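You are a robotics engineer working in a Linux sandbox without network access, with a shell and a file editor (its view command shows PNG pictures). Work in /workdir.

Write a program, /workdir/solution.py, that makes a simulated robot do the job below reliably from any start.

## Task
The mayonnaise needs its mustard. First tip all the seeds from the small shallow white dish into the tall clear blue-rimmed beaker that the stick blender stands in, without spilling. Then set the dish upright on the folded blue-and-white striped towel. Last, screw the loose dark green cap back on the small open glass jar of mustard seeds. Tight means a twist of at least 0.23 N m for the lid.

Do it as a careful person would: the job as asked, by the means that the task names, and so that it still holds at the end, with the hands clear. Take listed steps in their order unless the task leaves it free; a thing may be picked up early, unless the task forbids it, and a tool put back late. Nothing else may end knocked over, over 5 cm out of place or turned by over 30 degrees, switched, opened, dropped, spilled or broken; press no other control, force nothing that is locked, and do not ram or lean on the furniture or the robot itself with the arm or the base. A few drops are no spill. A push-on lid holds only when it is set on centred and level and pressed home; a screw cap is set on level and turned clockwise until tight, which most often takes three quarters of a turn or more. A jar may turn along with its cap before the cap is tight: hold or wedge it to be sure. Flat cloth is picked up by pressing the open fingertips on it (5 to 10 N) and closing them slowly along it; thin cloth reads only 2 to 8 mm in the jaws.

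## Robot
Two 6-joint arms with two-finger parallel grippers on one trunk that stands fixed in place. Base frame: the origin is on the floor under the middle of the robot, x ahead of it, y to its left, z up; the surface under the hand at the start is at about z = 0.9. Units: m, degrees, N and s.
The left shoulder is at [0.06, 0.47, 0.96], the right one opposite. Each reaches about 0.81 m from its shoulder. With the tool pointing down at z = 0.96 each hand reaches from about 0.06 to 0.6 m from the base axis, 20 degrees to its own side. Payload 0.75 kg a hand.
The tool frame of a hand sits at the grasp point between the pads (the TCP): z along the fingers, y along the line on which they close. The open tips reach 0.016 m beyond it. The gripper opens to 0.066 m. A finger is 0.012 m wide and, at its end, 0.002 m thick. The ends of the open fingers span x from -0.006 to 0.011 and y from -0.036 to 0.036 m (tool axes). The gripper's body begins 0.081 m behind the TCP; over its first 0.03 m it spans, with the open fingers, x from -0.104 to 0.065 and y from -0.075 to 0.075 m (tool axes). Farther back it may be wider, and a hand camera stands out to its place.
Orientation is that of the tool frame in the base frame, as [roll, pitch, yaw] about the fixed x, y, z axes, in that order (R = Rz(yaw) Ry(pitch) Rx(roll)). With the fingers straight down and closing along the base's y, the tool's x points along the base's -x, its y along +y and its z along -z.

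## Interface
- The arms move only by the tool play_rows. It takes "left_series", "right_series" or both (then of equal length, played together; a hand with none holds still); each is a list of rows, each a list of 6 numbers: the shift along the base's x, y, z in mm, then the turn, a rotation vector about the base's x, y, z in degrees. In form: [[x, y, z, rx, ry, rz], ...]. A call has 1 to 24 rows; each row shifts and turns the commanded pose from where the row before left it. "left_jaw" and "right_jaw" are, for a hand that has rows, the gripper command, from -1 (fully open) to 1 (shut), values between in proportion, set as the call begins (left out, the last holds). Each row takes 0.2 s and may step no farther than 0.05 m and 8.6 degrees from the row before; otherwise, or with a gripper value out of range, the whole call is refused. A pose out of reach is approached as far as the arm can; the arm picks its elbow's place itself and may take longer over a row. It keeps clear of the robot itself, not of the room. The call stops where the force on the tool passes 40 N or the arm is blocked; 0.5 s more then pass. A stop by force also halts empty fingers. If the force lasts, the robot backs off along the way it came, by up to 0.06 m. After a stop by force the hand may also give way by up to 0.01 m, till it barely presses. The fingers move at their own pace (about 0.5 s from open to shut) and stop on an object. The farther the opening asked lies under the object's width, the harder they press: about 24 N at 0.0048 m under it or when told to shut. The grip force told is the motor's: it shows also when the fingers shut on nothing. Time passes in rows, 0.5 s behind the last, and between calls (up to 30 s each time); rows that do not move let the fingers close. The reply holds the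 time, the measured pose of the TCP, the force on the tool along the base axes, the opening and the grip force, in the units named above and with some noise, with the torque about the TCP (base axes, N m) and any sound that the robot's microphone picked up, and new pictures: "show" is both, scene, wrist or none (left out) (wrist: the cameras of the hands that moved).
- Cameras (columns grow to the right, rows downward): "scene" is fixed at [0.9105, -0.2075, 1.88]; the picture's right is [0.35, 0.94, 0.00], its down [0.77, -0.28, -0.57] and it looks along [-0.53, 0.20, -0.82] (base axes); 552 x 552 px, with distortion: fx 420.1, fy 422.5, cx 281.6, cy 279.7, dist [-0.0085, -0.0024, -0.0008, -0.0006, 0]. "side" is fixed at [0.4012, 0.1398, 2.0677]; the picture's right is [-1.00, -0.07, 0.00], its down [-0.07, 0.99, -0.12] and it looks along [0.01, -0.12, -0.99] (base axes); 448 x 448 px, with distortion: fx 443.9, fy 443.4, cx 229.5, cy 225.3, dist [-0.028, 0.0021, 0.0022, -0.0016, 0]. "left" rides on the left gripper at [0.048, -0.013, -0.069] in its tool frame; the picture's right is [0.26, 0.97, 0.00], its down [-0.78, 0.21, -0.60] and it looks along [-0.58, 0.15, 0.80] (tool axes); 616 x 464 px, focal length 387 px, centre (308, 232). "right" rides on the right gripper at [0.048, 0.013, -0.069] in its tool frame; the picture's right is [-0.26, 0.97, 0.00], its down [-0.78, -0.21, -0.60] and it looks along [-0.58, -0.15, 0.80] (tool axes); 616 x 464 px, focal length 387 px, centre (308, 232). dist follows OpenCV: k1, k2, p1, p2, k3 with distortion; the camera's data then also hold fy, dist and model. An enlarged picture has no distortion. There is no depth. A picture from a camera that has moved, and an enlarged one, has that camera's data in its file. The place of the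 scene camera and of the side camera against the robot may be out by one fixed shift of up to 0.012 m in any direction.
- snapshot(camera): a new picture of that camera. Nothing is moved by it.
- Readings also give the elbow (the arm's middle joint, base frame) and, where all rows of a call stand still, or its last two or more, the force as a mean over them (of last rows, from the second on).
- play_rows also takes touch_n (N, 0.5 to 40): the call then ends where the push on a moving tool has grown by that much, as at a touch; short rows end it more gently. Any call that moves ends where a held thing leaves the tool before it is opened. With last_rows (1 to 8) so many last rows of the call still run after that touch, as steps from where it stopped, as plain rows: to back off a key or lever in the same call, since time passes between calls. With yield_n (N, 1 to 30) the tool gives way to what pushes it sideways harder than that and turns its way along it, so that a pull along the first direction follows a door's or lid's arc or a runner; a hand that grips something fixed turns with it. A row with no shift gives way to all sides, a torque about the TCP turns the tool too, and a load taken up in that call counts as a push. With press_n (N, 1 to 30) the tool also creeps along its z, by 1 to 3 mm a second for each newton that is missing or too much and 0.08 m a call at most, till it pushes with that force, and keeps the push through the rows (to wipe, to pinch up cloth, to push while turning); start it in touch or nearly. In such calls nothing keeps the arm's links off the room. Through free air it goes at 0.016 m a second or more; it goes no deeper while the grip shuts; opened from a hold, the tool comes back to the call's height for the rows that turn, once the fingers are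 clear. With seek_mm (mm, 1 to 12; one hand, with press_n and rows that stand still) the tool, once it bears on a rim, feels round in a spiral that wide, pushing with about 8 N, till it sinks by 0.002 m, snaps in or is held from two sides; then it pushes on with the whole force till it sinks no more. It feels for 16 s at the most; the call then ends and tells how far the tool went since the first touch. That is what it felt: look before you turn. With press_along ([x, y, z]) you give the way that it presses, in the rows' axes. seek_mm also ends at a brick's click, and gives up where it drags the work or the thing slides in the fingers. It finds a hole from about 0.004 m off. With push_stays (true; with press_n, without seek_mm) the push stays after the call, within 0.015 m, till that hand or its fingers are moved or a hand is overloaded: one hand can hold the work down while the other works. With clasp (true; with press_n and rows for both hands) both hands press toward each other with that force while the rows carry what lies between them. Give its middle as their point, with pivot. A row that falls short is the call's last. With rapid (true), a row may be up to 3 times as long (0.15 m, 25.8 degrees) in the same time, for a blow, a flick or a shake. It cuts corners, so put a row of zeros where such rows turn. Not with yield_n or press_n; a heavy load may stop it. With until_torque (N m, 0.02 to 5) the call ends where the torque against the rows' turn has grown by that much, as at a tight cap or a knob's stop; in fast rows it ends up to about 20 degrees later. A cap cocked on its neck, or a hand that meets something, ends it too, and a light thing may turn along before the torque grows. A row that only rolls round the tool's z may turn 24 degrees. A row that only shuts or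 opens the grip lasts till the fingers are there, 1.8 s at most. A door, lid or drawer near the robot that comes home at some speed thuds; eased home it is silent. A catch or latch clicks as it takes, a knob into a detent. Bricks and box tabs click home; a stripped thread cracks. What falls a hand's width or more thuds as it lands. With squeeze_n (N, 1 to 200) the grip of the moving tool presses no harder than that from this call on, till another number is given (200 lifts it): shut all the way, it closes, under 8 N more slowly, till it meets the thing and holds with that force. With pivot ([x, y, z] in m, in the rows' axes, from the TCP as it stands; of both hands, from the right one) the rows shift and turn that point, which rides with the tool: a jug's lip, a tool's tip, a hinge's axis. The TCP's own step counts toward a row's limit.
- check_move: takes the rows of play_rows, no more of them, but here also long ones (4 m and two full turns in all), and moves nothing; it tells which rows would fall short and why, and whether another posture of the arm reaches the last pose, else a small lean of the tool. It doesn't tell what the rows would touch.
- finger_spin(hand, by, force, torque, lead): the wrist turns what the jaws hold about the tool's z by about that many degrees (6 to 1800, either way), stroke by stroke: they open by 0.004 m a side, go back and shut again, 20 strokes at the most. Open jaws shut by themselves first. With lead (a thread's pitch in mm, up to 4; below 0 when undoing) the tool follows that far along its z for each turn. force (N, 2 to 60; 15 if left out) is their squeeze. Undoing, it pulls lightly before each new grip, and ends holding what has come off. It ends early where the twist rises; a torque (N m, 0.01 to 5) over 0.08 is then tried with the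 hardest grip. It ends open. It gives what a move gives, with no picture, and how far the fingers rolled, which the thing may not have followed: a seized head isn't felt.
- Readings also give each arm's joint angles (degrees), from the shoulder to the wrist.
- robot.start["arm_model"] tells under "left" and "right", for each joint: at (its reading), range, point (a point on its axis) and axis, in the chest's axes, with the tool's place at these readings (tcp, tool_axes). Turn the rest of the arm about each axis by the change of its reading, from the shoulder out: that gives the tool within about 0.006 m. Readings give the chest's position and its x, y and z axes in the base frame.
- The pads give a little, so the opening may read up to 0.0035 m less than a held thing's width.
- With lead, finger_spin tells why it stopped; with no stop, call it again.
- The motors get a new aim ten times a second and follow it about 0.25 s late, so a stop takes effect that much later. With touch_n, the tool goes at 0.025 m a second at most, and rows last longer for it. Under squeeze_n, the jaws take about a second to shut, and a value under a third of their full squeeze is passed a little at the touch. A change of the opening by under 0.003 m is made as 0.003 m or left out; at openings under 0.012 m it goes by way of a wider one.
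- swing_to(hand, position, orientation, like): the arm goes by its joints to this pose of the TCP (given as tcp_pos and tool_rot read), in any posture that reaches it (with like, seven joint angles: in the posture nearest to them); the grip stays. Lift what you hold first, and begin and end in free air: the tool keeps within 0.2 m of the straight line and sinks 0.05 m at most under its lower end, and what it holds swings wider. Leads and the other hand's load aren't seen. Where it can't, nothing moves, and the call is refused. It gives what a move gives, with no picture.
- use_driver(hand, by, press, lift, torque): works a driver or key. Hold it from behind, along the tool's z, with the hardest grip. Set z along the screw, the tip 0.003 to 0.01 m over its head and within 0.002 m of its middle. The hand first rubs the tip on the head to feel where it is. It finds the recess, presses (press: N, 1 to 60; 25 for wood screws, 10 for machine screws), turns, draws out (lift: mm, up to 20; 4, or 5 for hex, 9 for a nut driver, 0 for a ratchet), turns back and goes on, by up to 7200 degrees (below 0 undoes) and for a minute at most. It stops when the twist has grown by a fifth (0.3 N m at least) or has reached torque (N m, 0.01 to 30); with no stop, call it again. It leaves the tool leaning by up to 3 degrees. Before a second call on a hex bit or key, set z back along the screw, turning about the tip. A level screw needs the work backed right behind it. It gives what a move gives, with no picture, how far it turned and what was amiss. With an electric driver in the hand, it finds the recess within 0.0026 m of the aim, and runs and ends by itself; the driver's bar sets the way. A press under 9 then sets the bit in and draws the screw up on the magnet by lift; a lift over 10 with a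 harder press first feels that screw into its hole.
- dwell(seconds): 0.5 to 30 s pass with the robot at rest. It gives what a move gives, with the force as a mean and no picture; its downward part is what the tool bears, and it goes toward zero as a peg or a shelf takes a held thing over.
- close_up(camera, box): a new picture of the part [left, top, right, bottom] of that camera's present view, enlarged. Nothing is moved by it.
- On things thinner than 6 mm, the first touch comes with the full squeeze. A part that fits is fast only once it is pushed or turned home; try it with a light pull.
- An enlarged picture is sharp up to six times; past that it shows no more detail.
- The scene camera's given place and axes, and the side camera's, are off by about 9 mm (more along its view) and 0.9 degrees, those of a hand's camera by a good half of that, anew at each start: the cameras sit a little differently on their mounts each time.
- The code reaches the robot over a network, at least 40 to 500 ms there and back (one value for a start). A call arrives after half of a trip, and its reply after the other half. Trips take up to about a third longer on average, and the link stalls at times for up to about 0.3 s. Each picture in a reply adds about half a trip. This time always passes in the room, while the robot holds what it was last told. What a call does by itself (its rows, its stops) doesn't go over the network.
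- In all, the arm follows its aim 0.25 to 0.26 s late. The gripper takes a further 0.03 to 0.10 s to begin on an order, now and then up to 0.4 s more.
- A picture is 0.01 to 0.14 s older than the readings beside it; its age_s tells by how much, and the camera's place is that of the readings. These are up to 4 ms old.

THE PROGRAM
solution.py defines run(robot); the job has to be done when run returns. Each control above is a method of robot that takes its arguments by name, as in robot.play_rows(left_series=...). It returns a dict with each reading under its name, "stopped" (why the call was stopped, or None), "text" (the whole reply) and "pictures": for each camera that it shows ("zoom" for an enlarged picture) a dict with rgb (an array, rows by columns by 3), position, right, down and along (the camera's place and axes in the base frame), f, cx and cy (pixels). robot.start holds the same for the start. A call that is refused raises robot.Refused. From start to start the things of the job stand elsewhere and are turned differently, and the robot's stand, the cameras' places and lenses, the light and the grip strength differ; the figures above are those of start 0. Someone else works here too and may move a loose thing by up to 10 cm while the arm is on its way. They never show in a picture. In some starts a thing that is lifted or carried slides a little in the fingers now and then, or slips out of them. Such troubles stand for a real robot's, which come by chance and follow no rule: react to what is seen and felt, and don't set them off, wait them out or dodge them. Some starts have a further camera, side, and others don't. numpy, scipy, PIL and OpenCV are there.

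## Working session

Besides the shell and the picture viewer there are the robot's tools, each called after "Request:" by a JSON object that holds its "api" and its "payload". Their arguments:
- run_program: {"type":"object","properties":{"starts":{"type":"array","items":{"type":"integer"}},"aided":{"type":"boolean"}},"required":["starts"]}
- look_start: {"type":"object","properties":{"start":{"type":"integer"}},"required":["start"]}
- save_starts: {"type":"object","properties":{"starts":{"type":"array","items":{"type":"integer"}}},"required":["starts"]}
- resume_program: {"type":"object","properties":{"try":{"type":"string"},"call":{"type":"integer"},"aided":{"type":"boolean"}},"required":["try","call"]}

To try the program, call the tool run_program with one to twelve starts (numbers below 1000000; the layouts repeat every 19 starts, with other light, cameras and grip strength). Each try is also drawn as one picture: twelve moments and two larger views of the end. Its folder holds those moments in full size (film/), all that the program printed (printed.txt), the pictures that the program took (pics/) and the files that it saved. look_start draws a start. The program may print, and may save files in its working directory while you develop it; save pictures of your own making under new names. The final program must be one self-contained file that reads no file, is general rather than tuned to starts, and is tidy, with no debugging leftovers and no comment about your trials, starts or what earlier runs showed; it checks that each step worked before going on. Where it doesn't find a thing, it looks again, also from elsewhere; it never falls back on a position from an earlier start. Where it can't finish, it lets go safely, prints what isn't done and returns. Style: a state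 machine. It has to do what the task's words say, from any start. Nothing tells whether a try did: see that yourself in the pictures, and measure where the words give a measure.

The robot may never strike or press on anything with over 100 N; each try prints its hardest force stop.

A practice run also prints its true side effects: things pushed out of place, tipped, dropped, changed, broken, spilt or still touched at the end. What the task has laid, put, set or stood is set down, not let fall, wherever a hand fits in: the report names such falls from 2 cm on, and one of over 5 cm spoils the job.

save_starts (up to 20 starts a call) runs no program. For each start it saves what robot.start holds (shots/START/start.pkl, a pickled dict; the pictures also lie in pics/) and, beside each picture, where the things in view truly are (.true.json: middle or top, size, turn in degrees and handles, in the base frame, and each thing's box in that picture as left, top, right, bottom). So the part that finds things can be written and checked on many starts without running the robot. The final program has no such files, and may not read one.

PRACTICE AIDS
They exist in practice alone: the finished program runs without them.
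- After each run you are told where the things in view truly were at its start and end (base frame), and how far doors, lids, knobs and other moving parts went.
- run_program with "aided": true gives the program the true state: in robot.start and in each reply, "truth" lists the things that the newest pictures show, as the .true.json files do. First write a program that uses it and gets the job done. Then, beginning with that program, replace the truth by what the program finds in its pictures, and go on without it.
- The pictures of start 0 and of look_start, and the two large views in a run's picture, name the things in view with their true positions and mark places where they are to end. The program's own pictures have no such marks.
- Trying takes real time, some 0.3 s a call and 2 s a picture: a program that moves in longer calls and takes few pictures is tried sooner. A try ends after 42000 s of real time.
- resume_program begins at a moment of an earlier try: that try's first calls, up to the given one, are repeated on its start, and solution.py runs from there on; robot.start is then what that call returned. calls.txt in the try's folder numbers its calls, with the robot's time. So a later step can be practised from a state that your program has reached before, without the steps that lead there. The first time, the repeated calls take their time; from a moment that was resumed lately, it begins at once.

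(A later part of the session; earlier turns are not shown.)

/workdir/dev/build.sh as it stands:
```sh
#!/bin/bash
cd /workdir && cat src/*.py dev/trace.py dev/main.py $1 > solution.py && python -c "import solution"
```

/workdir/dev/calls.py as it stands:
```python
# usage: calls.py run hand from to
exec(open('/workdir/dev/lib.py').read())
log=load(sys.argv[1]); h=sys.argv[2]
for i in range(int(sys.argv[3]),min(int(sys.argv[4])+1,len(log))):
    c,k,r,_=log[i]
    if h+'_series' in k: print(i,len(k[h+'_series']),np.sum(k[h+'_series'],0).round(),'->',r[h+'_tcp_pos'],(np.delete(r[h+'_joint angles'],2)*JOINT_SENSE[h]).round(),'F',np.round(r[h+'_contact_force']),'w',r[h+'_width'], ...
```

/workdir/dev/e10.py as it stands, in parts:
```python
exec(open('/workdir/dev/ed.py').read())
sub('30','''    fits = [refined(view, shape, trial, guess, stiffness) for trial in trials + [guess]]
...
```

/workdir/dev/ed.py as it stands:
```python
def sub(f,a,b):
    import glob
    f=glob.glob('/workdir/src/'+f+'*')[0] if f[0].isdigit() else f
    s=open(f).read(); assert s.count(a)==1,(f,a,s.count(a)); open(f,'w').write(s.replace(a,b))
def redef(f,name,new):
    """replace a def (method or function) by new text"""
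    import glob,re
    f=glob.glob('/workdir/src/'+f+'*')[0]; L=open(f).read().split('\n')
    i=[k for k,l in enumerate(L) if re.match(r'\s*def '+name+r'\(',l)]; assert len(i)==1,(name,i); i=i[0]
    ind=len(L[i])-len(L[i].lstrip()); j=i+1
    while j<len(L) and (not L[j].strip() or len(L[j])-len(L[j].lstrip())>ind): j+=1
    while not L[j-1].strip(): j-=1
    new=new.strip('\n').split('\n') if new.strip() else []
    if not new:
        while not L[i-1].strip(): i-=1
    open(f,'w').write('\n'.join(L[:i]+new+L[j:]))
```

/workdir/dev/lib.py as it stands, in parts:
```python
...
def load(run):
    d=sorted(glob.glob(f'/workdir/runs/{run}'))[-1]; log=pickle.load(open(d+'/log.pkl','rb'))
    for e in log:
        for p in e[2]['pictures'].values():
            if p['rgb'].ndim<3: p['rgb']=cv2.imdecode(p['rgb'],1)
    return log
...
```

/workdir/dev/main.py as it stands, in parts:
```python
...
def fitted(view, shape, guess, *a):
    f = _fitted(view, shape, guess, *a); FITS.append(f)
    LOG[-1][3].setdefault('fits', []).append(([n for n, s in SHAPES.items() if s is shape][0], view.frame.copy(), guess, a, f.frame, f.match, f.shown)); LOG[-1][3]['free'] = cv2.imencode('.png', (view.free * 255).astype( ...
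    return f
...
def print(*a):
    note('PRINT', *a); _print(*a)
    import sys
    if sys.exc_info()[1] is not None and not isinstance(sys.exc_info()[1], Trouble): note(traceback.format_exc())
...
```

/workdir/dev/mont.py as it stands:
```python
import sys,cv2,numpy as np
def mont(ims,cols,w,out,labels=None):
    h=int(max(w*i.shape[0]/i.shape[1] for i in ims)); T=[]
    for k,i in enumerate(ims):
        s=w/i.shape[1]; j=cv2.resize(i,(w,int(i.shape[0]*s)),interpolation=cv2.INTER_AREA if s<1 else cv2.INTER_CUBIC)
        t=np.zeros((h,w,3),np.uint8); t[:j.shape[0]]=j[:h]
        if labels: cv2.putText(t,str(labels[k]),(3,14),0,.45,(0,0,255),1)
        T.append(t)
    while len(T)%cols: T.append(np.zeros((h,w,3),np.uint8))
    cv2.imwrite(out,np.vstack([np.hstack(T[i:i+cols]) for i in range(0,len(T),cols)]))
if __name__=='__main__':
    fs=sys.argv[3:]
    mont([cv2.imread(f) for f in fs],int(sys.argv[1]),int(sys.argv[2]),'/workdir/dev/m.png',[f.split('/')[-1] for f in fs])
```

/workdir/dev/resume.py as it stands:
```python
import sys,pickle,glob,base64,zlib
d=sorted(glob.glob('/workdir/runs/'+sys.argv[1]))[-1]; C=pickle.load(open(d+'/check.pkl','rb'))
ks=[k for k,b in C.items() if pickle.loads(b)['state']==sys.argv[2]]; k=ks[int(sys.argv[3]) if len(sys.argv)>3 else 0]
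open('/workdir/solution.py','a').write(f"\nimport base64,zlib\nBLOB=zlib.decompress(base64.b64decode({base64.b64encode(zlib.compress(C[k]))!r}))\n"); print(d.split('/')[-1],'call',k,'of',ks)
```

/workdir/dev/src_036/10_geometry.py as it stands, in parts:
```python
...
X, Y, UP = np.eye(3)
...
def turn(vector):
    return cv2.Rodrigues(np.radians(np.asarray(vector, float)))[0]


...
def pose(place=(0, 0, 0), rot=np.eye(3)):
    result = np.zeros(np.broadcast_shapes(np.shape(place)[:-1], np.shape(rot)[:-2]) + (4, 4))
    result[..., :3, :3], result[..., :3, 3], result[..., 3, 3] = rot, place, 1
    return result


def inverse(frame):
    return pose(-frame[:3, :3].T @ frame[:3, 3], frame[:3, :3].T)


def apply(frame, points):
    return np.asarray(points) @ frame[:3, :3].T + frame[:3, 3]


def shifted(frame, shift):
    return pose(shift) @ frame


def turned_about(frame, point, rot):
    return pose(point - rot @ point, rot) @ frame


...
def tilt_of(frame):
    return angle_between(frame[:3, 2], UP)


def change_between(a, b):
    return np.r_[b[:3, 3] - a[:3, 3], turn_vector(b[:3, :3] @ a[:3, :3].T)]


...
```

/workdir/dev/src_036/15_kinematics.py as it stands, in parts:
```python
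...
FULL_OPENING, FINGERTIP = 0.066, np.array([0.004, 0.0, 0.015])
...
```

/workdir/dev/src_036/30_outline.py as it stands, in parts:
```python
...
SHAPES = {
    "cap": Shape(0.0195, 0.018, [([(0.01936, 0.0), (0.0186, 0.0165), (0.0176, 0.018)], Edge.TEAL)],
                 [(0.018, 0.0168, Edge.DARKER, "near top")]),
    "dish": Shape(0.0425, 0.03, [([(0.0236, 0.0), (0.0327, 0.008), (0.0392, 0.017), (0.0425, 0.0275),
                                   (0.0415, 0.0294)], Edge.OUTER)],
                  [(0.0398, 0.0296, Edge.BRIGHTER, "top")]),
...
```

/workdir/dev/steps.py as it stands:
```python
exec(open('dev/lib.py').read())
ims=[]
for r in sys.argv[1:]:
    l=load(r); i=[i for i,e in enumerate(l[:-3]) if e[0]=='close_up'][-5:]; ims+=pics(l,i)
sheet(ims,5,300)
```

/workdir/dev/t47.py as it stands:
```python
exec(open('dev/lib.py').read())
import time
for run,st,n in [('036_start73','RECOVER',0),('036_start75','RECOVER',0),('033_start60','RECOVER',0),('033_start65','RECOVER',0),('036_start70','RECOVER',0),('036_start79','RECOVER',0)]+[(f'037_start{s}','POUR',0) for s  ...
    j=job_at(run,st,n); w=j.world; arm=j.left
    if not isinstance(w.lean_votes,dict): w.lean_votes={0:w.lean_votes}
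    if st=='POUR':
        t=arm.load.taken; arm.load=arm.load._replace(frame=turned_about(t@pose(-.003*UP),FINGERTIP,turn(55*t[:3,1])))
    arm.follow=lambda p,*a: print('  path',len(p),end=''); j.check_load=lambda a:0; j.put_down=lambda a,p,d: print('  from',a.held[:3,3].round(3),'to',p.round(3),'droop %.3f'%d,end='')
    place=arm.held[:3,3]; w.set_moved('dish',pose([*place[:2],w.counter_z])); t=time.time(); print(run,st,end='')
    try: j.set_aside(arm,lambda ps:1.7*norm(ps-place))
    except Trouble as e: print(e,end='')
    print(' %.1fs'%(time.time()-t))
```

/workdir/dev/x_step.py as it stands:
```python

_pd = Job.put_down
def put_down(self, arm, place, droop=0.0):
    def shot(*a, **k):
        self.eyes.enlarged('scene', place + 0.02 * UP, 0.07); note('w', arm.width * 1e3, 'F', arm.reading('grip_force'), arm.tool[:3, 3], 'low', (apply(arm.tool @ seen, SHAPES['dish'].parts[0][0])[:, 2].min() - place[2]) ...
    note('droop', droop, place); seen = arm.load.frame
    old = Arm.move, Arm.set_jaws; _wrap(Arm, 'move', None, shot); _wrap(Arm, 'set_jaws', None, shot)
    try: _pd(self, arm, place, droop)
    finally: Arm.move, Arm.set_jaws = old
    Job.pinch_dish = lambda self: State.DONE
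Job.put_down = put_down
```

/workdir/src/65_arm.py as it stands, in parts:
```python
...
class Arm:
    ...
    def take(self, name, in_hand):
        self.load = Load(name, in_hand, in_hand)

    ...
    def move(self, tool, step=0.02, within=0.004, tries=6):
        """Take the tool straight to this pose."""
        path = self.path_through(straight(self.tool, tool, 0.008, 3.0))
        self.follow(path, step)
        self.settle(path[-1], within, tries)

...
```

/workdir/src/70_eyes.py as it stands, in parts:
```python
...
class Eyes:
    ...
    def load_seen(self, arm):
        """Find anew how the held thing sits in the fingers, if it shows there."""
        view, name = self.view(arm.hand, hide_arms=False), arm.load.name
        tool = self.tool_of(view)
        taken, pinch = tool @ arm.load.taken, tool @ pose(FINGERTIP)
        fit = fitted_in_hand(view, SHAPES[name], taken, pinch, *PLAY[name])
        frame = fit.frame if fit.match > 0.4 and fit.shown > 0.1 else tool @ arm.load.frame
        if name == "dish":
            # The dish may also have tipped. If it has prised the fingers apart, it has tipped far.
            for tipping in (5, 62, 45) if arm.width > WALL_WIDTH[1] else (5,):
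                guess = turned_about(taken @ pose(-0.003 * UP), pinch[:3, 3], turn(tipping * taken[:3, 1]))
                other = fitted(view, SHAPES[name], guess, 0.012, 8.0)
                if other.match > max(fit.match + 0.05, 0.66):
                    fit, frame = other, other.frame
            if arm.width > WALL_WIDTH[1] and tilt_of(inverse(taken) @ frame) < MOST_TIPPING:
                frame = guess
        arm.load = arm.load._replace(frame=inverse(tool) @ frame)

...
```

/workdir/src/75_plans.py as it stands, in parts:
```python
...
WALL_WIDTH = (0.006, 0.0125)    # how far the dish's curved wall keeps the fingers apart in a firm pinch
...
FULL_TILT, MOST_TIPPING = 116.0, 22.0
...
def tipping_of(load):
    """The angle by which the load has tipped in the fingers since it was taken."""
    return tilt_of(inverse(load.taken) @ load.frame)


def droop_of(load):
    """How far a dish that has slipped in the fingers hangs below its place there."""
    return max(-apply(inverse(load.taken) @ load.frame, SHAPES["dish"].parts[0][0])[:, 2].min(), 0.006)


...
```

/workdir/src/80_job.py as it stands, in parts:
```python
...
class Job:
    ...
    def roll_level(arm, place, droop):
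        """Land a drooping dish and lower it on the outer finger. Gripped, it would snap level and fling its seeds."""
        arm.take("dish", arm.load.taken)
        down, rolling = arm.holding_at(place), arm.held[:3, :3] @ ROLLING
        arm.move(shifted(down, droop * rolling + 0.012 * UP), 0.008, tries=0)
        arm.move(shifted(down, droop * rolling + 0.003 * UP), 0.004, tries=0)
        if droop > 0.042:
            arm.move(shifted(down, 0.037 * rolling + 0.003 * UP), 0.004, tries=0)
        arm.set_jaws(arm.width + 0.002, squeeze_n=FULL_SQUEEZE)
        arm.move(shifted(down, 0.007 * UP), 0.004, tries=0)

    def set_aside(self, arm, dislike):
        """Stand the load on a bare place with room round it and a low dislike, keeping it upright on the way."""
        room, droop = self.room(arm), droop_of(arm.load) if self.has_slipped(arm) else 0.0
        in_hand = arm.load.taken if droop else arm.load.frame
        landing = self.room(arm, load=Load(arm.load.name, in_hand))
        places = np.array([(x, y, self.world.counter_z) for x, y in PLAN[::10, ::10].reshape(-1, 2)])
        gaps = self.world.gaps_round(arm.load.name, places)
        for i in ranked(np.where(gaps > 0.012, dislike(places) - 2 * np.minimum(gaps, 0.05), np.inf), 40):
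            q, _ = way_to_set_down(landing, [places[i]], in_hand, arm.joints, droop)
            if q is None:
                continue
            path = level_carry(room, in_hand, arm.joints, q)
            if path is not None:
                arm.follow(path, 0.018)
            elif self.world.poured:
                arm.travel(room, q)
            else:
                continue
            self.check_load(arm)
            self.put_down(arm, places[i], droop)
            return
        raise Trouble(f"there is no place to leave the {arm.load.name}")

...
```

View /workdir/dev/m.png

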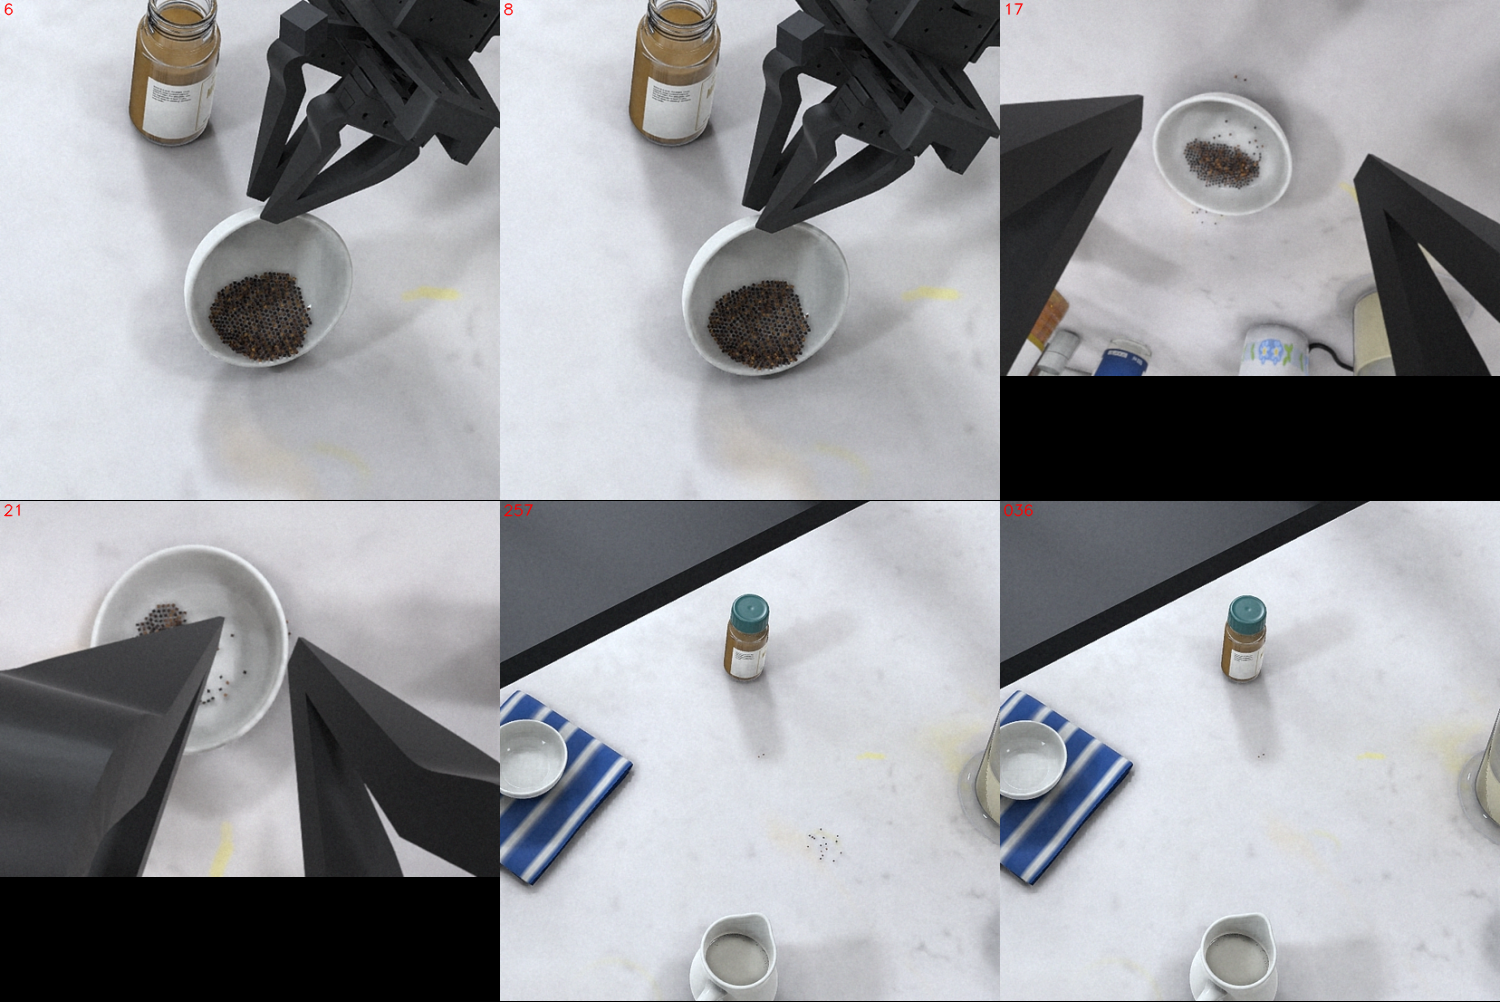

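```bash
cd /workdir && python - <<'EOF'
exec(open('dev/ed.py').read())
redef('75','droop_of','''def righted(load):
    """The pose in the hand that a slipped dish is rolled back to. The hand itself makes up for a steep droop."""
    share = min(1 - 35 / max(tipping_of(load), 35), 0.42)
    return turned_about(load.taken, FINGERTIP, turn(share * change_between(load.taken, load.frame)[3:]))


def droop_of(load):
    """How far a dish that has slipped in the fingers hangs below that pose."""
    return max(-apply(inverse(righted(load)) @ load.frame, SHAPES["dish"].parts[0][0])[:, 2].min(), 0.006)
''')
sub('80','arm.take("dish", arm.load.taken)','arm.take("dish", righted(arm.load))')
sub('80','in_hand = arm.load.taken if droop','in_hand = righted(arm.load) if droop')
sub('80','''        if droop > 0.042:
            arm.move(shifted(down, 0.037 * rolling + 0.003 * UP), 0.004, tries=0)
''','')
EOF
python dev/lint.py; python dev/t47.py;  dev/build.sh dev/x_step.py; python dev/resume.py 036_start75 RECOVER
```

```text
unused ['__init__']
undefined set()
2262 lines
036_start73 RECOVER  path 13  from [0.479 0.075 1.077] to [0.47  0.08  0.901] droop 0.034 0.0s
036_start75 RECOVER  path 18  from [0.43  0.129 1.062] to [0.47  0.16  0.899] droop 0.039 0.2s
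033_start60 RECOVER  path 15  from [0.459 0.1   1.078] to [0.45 0.06 0.9 ] droop 0.035 0.0s
033_start65 RECOVER  path 16  from [0.458 0.101 1.067] to [0.45 0.08 0.9 ] droop 0.036 0.0s
036_start70 RECOVER  path 6  from [0.465 0.126 0.913] to [0.47  0.12  0.899] droop 0.015 0.0s
036_start79 RECOVER  path 6  from [0.471 0.096 0.911] to [0.45  0.1   0.899] droop 0.014 0.0s
037_start81 POUR  path 16  from [0.543 0.225 1.058] to [0.49 0.18 0.9 ] droop 0.034 0.0s
037_start82 POUR  path 20  from [0.516 0.235 1.065] to [0.43  0.36  0.902] droop 0.033 0.1s
037_start83 POUR  path 27  from [0.537 0.177 1.064] to [0.41 0.08 0.9 ] droop 0.033 0.0s
037_start84 POUR  path 20  from [0.539 0.181 1.057] to [0.47  0.1   0.899] droop 0.034 0.0s
037_start85 POUR  path 22  from [0.528 0.247 1.058] to [0.43 0.14 0.9 ] droop 0.033 0.0s
037_start86 POUR  path 20  from [0.542 0.179 1.061] to [0.47  0.1   0.901] droop 0.033 0.0s
037_start87 POUR  path 19  from [0.539 0.226 1.058] to [0.47  0.16  0.899] droop 0.033 0.0s
036_start75 call 53 of [53]
```

Request:
{"api": "resume_program", "payload": {"try": "036_start75", "call": 53}}

```text
start 75: the program ran to its end; ended at 101 s after 26 calls; force stops 0; side effects: none; picture: runs/044_start75/film.png
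truly, at the start (base frame, m): dish of mustard seeds middle [0.464, 0.104, 0.915], turned 76.0 degrees; blending beaker middle [0.643, 0.278, 0.977], turned -90.0 degrees; folded tea towel middle [0.365, -0.128, 0.908], turned 20.0 degrees; mustard seed jar middle [0.368, 0.138, 0.95], turned 143.0 degrees; lid middle [0.42, 0.25, 0.909], turned -90.0 degrees; top drawer middle [0.479, 0.365, 0.78], slid to 0.0 (shut 0.0, open 0.475); blender turbo key middle [0.695, 0.296, 1.203], slid to -0.0 (shut 0.0, open 0.002); blender shaft middle [0.67, 0.287, 1.0], turned -70.0 degrees; pestle middle [0.63, -0.62, 0.919], turned -10.0 degrees; blender on key middle [0.701, 0.298, 1.227], slid to -0.0 (shut 0.0, open 0.002); stick blender middle [0.719, 0.304, 1.171], turned -70.0 degrees
truly, at the end (base frame, m): dish of mustard seeds middle [0.492, 0.136, 0.915], turned 82.0 degrees; blending beaker middle [0.643, 0.278, 0.977], turned -90.0 degrees; folded tea towel middle [0.365, -0.128, 0.908], turned 20.0 degrees; mustard seed jar middle [0.368, 0.138, 0.95], turned 143.0 degrees; lid middle [0.416, 0.253, 0.909], turned -88.0 degrees; top drawer middle [0.479, 0.365, 0.78], slid to 0.0 (shut 0.0, open 0.475); blender turbo key middle [0.695, 0.296, 1.203], slid to -0.0 (shut 0.0, open 0.002); blender shaft middle [0.67, 0.287, 1.0], turned -70.0 degrees; pestle middle [0.63, -0.62, 0.919], turned -10.0 degrees; blender on key middle [0.701, 0.298, 1.227], slid to -0.0 (shut 0.0, open 0.002); stick blender middle [0.719, 0.304, 1.171], turned -70.0 degrees
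truly, parts that move: top drawer slides from 0 (shut) to 475 (open) mm: 0 at the start, 0 to 0 on the way, 0 at the end; blender turbo key slides from 0 (shut) to 2 (open) mm: -0 at the start, -0 to -0 on the way, -0 at the end; blender on key slides from 0 (shut) to 2 (open) mm: -0 at the start, -0 to -0 on the way, -0 at the end; speed dial turns from 0 (shut) to 160 (open) degrees: 0 at the start, 0 to 0 on the way, 0 at the end; second drawer slides from 0 (shut) to 475 (open) mm: 0 at the start, 0 to 0 on the way, 0 at the end
Not done: tipping all the seeds into the beaker.
Not done: setting the dish on the towel.
Not done: screwing the cap tight.
```

```bash
cd /workdir && cut -c1-150 runs/044_start75/notes.txt | sed -n 3,11p; python dev/calls.py 044_start75 left 1 21 | cut -c1-150; dev/build.sh dev/x_step.py; python dev/resume.py 033_start65 RECOVER
```

```text
[2] held dish m0.90 s0.52 w16.8 F14 tip 61 [0.442 0.123 1.069] tilt 62 | 
[4] held dish m0.91 s0.55 w16.8 F14 tip 76 [0.494 0.15  0.968] tilt 49 | 
[4] droop 0.038 [0.47   0.16   0.8987]
[6] w 16.800 F 13.8 [0.4702 0.1694 0.9663] low 10.318
[8] w 16.800 F 14.2 [0.4677 0.1678 0.9574] low 1.522
[10] w 18.700 F 0.1 [0.4681 0.1677 0.9579] low 2.160
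[12] w 17.900 F 0.1 [0.436  0.1778 0.9299] low -25.251
[14] w 33.100 F 0.1 [0.4353 0.1771 0.9341] low -20.540
[20] PRINT Not done: tipping all the seeds into the beaker.
1 4 [0. 0. 0. 0. 0. 0.] -> [0.4314, 0.1382, 1.1244] [-28.  14.  69. -36.  79. -84.] F [13. -7.  2.] w 0.0168 
3 18 [  46.   36. -134.  -11.  -22.   11.] -> [0.4716, 0.1758, 1.0089] [-24.   7. 110. -71.  33. -30.] F [1. 0. 6.] w 0.0168 
5 17 [  4.  -4. -36.  -3.  -5.   1.] -> [0.478, 0.1746, 0.9732] [-24.  10. 116. -96.  30.  -2.] F [ 3. -0.  5.] w 0.0168 
7 7 [-2. -2. -9. -0.  0. -0.] -> [0.4758, 0.1732, 0.9642] [-24.  12. 116. -99.  30.   2.] F [ 1. -1.  5.] w 0.0168 
9 6 [ 2.  1.  9. -0. -1.  0.] -> [0.4763, 0.1732, 0.9647] [ -24.   12.  116. -100.   30.    2.] F [ 9. -4. -1.] w 0.0187 
11 18 [-32.  12. -28.   0.  -1.   0.] -> [0.4451, 0.184, 0.9357] [ -25.   10.  126. -115.   31.   19.] F [14. -6. -2.] w 0.0179 
13 6 [ 2.  1. -5.  0.  1.  0.] -> [0.4444, 0.1833, 0.94] [ -25.   10.  126. -115.   32.   19.] F [-1.  2.  5.] w 0.0331 
15 6 [-1. -1.  4. -0. -0. -0.] -> [0.4435, 0.1834, 0.9384] [ -25.   10.  126. -114.   32.   18.] F [-3.  3. -1.] w 0.053 
16 6 [-28.   7.  23.  -0.  -0.  -0.] -> [0.4188, 0.191, 0.9546] [ -26.    4.  130. -112.   30.   15.] F [14. -6. -7.] w 0.053 
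17 24 [-104.  222.  179.   70.  -36.  -29.] -> [0.3149, 0.4109, 1.141] [ -1. -19.  95. -16. 102.   3.] F [ -3.  -1. -11.] w 0.053 
18 5 [-18.  52.  15.  12.   4.   6.] -> [0.2965, 0.464, 1.1567] [  1. -19.  91.  -3. 110.   1.] F [-2. -0. -8.] w 0.053 
033_start65 call 53 of [53]
```

Request:
{"api": "resume_program", "payload": {"try": "033_start65", "call": 53}}

```text
start 65: the program ran to its end; ended at 102 s after 26 calls; force stops 0; side effects: none; picture: runs/045_start65/film.png
truly, at the start (base frame, m): dish of mustard seeds middle [0.493, 0.084, 0.915], turned 0.0 degrees; blending beaker middle [0.643, 0.228, 0.977], turned -90.0 degrees; folded tea towel middle [0.375, -0.107, 0.908], turned 155.0 degrees; mustard seed jar middle [0.337, 0.128, 0.95], turned 21.0 degrees; lid middle [0.42, 0.2, 0.909], turned -90.0 degrees; double base unit drawer middle [0.478, -0.337, 0.778], slid to 0.0 (shut 0.0, open 0.475); top drawer middle [0.479, 0.315, 0.78], slid to 0.0 (shut 0.0, open 0.475)
truly, at the end (base frame, m): dish of mustard seeds middle [0.487, 0.095, 0.915], turned 16.0 degrees; blending beaker middle [0.643, 0.228, 0.977], turned -90.0 degrees; folded tea towel middle [0.375, -0.107, 0.908], turned 155.0 degrees; mustard seed jar middle [0.337, 0.128, 0.95], turned 21.0 degrees; lid middle [0.42, 0.2, 0.909], turned -90.0 degrees; double base unit drawer middle [0.478, -0.337, 0.778], slid to 0.0 (shut 0.0, open 0.475); top drawer middle [0.479, 0.315, 0.78], slid to 0.0 (shut 0.0, open 0.475)
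truly, parts that move: double base unit drawer slides from 0 (shut) to 475 (open) mm: 0 at the start, 0 to 0 on the way, 0 at the end; top drawer slides from 0 (shut) to 475 (open) mm: 0 at the start, 0 to 0 on the way, 0 at the end; blender turbo key slides from 0 (shut) to 2 (open) mm: -0 at the start, -0 to -0 on the way, -0 at the end; blender on key slides from 0 (shut) to 2 (open) mm: -0 at the start, -0 to -0 on the way, -0 at the end; speed dial turns from 0 (shut) to 160 (open) degrees: 0 at the start, 0 to 0 on the way, 0 at the end; socket switch turns from -9 (shut) to 9 (open) degrees: 9 at the start, 9 to 9 on the way, 9 at the end; second drawer slides from 0 (shut) to 475 (open) mm: 0 at the start, 0 to 0 on the way, 0 at the end
Not done: tipping all the seeds into the beaker.
Not done: setting the dish on the towel.
Not done: screwing the cap tight.
```

```bash
cd /workdir && cut -c1-150 runs/045_start65/notes.txt | sed -n 3,10p; sed -i 's/sheet(ims,5,300)/sheet(ims,5,290)/' dev/steps.py; python dev/steps.py 044_start75 045_start65
```

```text
[2] held dish m0.98 s0.54 w16.3 F14 tip 75 [0.466 0.101 1.082] tilt 76 | 
[4] held dish m0.99 s0.54 w16.3 F14 tip 52 [0.507 0.096 0.967] tilt 21 | 
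[4] droop 0.028 [0.49   0.1    0.9002]
[7] w 16.300 F 13.7 [0.4635 0.1105 0.9644] low 6.213
[9] w 16.300 F 13.5 [0.4663 0.111  0.9577] low -0.168
[11] w 18.600 F 0.4 [0.4665 0.1107 0.9579] low 0.245
[13] w 18.600 F 0.2 [0.4513 0.114  0.9264] low -31.527
[15] w 33.600 F 0.1 [0.4512 0.1148 0.9255] low -32.516
```

View /workdir/dev/m.png

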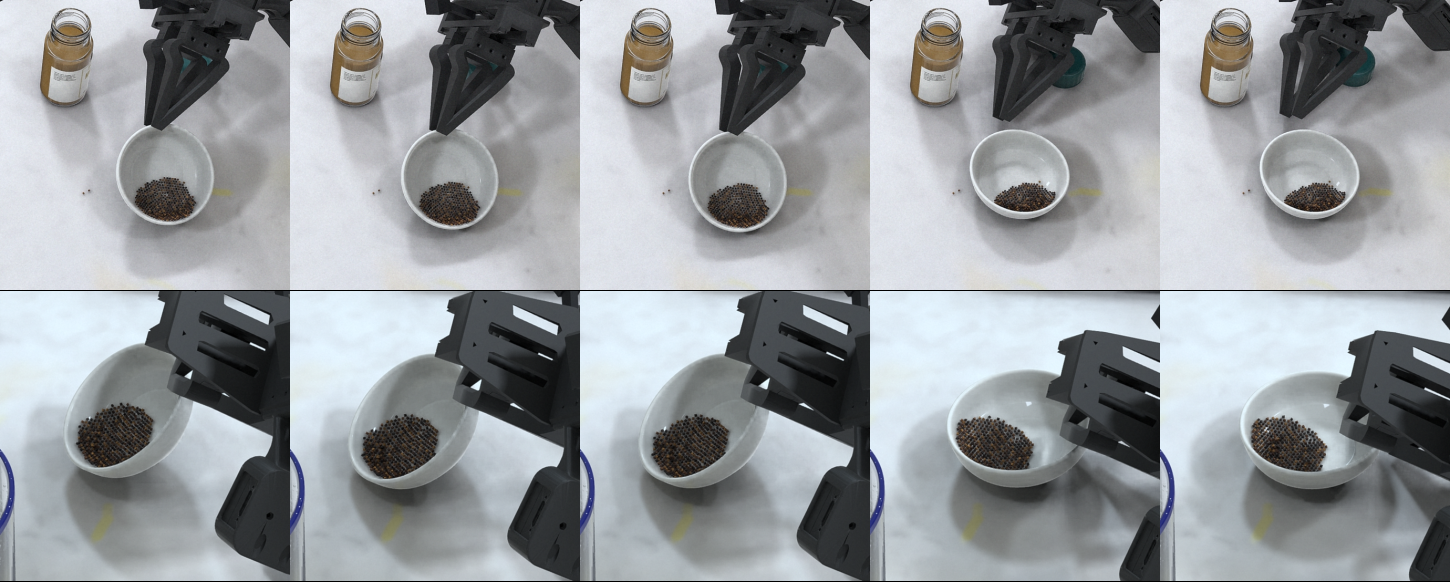

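```bash
cd /workdir && grep -n "def best_of" -A4 src/*.py; python - <<'EOF'
exec(open('dev/lib.py').read())
for run,idx in (('044_start75',(2,4)),('045_start65',(2,4)),('043_start75',(2,4)),('041_start60',(2,4)),('039_start73',(2,4)),('033_start65',(53,55,57))):
    l=load(run)
    for i in idx:
        F=l[i][3].get('fits',[])
        print(run,i,*['m%.3f s%.2f tip%.0f;'%(f[5],f[6],tilt_of(inverse(F[0][2])@f[4])) for f in F])
EOF
```

```text
src/30_outline.py:125:def best_of(fits):
src/30_outline.py-126-    return max(fits, key=lambda fit: fit.match * fit.shown ** 0.3)
src/30_outline.py-127-
src/30_outline.py-128-
src/30_outline.py-129-def refined(view, shape, frame, prior, stiffness, reaches=(3.0, 2.0, 1.2, 0.7, 0.7)):
044_start75 2 m0.488 s0.52 tip2; m0.435 s0.53 tip16; m0.782 s0.50 tip61; m0.904 s0.52 tip61;
044_start75 4 m0.548 s0.53 tip1; m0.543 s0.53 tip5; m0.899 s0.60 tip76; m0.913 s0.55 tip61;
045_start65 2 m0.466 s0.43 tip2; m0.579 s0.57 tip9; m0.937 s0.64 tip75; m0.977 s0.54 tip51;
045_start65 4 m0.570 s0.37 tip1; m0.539 s0.60 tip5; m0.892 s0.65 tip75; m0.990 s0.54 tip52;
043_start75 2 m0.485 s0.57 tip1; m0.446 s0.53 tip2; m0.812 s0.49 tip61; m0.925 s0.52 tip61;
043_start75 4 m0.444 s0.44 tip0; m0.426 s0.64 tip4; m0.898 s0.60 tip74; m0.985 s0.52 tip61;
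041_start60 2 m0.339 s0.70 tip5; m0.449 s0.70 tip14; m0.569 s0.74 tip70; m0.935 s0.62 tip38;
041_start60 4 m0.263 s0.65 tip0; m0.386 s0.70 tip14; m0.656 s0.73 tip68; m0.955 s0.66 tip39;
039_start73 2 m0.410 s0.45 tip1; m0.847 s0.24 tip4; m0.722 s0.62 tip74; m0.935 s0.56 tip38;
039_start73 4 m0.356 s0.51 tip2; m0.420 s0.55 tip1; m0.745 s0.63 tip70; m0.914 s0.56 tip37;
033_start65 53 m0.414 s0.30 tip1; m0.502 s0.58 tip8; m0.913 s0.63 tip74; m0.999 s0.54 tip51;
033_start65 55 m0.456 s0.30 tip1; m0.540 s0.57 tip3; m0.880 s0.65 tip76; m0.969 s0.57 tip51;
033_start65 57 m0.368 s0.33 tip0; m0.474 s0.63 tip12; m0.904 s0.65 tip75; m0.990 s0.54 tip51;
```

```bash
cd /workdir && python - <<'EOF'
exec(open('dev/ed.py').read())
s=open('src/70_eyes.py').read()
a=s.index('            for tipping in (5, 62, 45)'); b=s.index('        arm.load = arm.load._replace(frame=inverse(tool) @ frame)')
s=s[:a]+'''            prised = arm.width > WALL_WIDTH[1]
            guesses = [turned_about(taken @ pose(-0.003 * UP), pinch[:3, 3], turn(tipping * taken[:3, 1]))
                       for tipping in ((5, 62, 45) if prised else (5,))]
            tipped = max((fitted(view, SHAPES[name], guess, 0.012, 8.0) for guess in guesses),
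                         key=lambda other: other.match)
            if tipped.match > max(fit.match + 0.05, 0.66):
                frame = tipped.frame
            if prised and tilt_of(inverse(taken) @ frame) < MOST_TIPPING:
                frame = guesses[-1]
'''+s[b:]
open('src/70_eyes.py','w').write(s)
sub('75','share = min(1 - 35 / max(tipping_of(load), 35), 0.42)','share = np.clip(tipping_of(load) - 36, 0, 22) / max(tipping_of(load), 36)')
EOF
python dev/lint.py; python dev/t47.py | cut -c1-110 | head -6;  dev/build.sh dev/x_step.py; python dev/resume.py 036_start70 RECOVER
```

```text
unused ['__init__']
undefined set()
2264 lines
036_start73 RECOVER  path 13  from [0.479 0.075 1.077] to [0.47  0.08  0.901] droop 0.035 0.0s
036_start75 RECOVER  path 16  from [0.43  0.129 1.062] to [0.47  0.14  0.899] droop 0.041 0.0s
033_start60 RECOVER  path 15  from [0.459 0.1   1.078] to [0.45 0.06 0.9 ] droop 0.035 0.0s
033_start65 RECOVER  path 16  from [0.458 0.101 1.067] to [0.45 0.08 0.9 ] droop 0.037 0.0s
036_start70 RECOVER  path 6  from [0.465 0.126 0.913] to [0.47  0.12  0.899] droop 0.015 0.0s
036_start79 RECOVER  path 6  from [0.471 0.096 0.911] to [0.45  0.1   0.899] droop 0.014 0.0s
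036_start70 call 52 of [52]
```

Request:
{"api": "resume_program", "payload": {"try": "036_start70", "call": 52}}

```text
start 70: the program ran to its end; ended at 109 s after 25 calls; force stops 0; side effects: none; picture: runs/046_start70/film.png
truly, at the start (base frame, m): dish of mustard seeds middle [0.477, 0.125, 0.915], turned -180.0 degrees; blending beaker middle [0.643, 0.228, 0.977], turned -90.0 degrees; folded tea towel middle [0.339, -0.244, 0.908], turned 174.0 degrees; mustard seed jar middle [0.362, -0.004, 0.95], turned -80.0 degrees; lid middle [0.42, 0.2, 0.909], turned -90.0 degrees; double base unit drawer middle [0.478, -0.337, 0.778], slid to 0.0 (shut 0.0, open 0.475); top drawer middle [0.479, 0.315, 0.78], slid to 0.0 (shut 0.0, open 0.475)
truly, at the end (base frame, m): dish of mustard seeds middle [0.474, 0.114, 0.915], turned -178.0 degrees; blending beaker middle [0.643, 0.228, 0.977], turned -90.0 degrees; folded tea towel middle [0.339, -0.244, 0.908], turned 174.0 degrees; mustard seed jar middle [0.362, -0.004, 0.95], turned -80.0 degrees; lid middle [0.42, 0.2, 0.909], turned -90.0 degrees; double base unit drawer middle [0.478, -0.337, 0.778], slid to 0.0 (shut 0.0, open 0.475)
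truly, parts that move: double base unit drawer slides from 0 (shut) to 475 (open) mm: 0 at the start, 0 to 0 on the way, 0 at the end; top drawer slides from 0 (shut) to 475 (open) mm: 0 at the start, 0 to 0 on the way, 0 at the end; blender turbo key slides from 0 (shut) to 2 (open) mm: -0 at the start, -0 to -0 on the way, -0 at the end; blender on key slides from 0 (shut) to 2 (open) mm: -0 at the start, -0 to -0 on the way, -0 at the end; speed dial turns from 0 (shut) to 160 (open) degrees: 0 at the start, 0 to 0 on the way, 0 at the end; socket switch turns from -9 (shut) to 9 (open) degrees: 9 at the start, 9 to 9 on the way, 9 at the end; second drawer slides from 0 (shut) to 475 (open) mm: 0 at the start, 0 to 0 on the way, 0 at the end
Not done: tipping all the seeds into the beaker.
Not done: setting the dish on the towel.
Not done: screwing the cap tight.
```

```bash
cd /workdir && cut -c1-150 runs/046_start70/notes.txt | sed -n 3,10p; python dev/steps.py 046_start70; cp -r src dev/src_046; dev/build.sh && tail -3 solution.py | cut -c1-100
```

```text
[2] held dish m0.83 s0.73 w10.3 F12 tip 15 [0.468 0.127 0.93 ] tilt 15 | 
[4] held dish m0.91 s0.73 w10.3 F12 tip 15 [0.482 0.118 0.962] tilt 16 | 
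[4] droop 0.015 [0.47   0.12   0.8994]
[6] w 10.300 F 11.8 [0.444  0.1278 0.9479] low 12.241
[8] w 10.300 F 11.4 [0.4436 0.1273 0.9368] low 0.928
[10] w 11.000 F 1.4 [0.443  0.1271 0.9363] low 0.505
[12] w 13.700 F 0.1 [0.4313 0.1268 0.9276] low -8.189
[14] w 28.600 F 0.1 [0.431  0.1258 0.9281] low -7.573
    except Exception: note(traceback.format_exc())
    note('END', *[f'\n   {n} {_fmt(n)}' for n in THINGS if n in TRUE])
    finish(); pickle.dump(CHECK, open('check.pkl', 'wb'))
```

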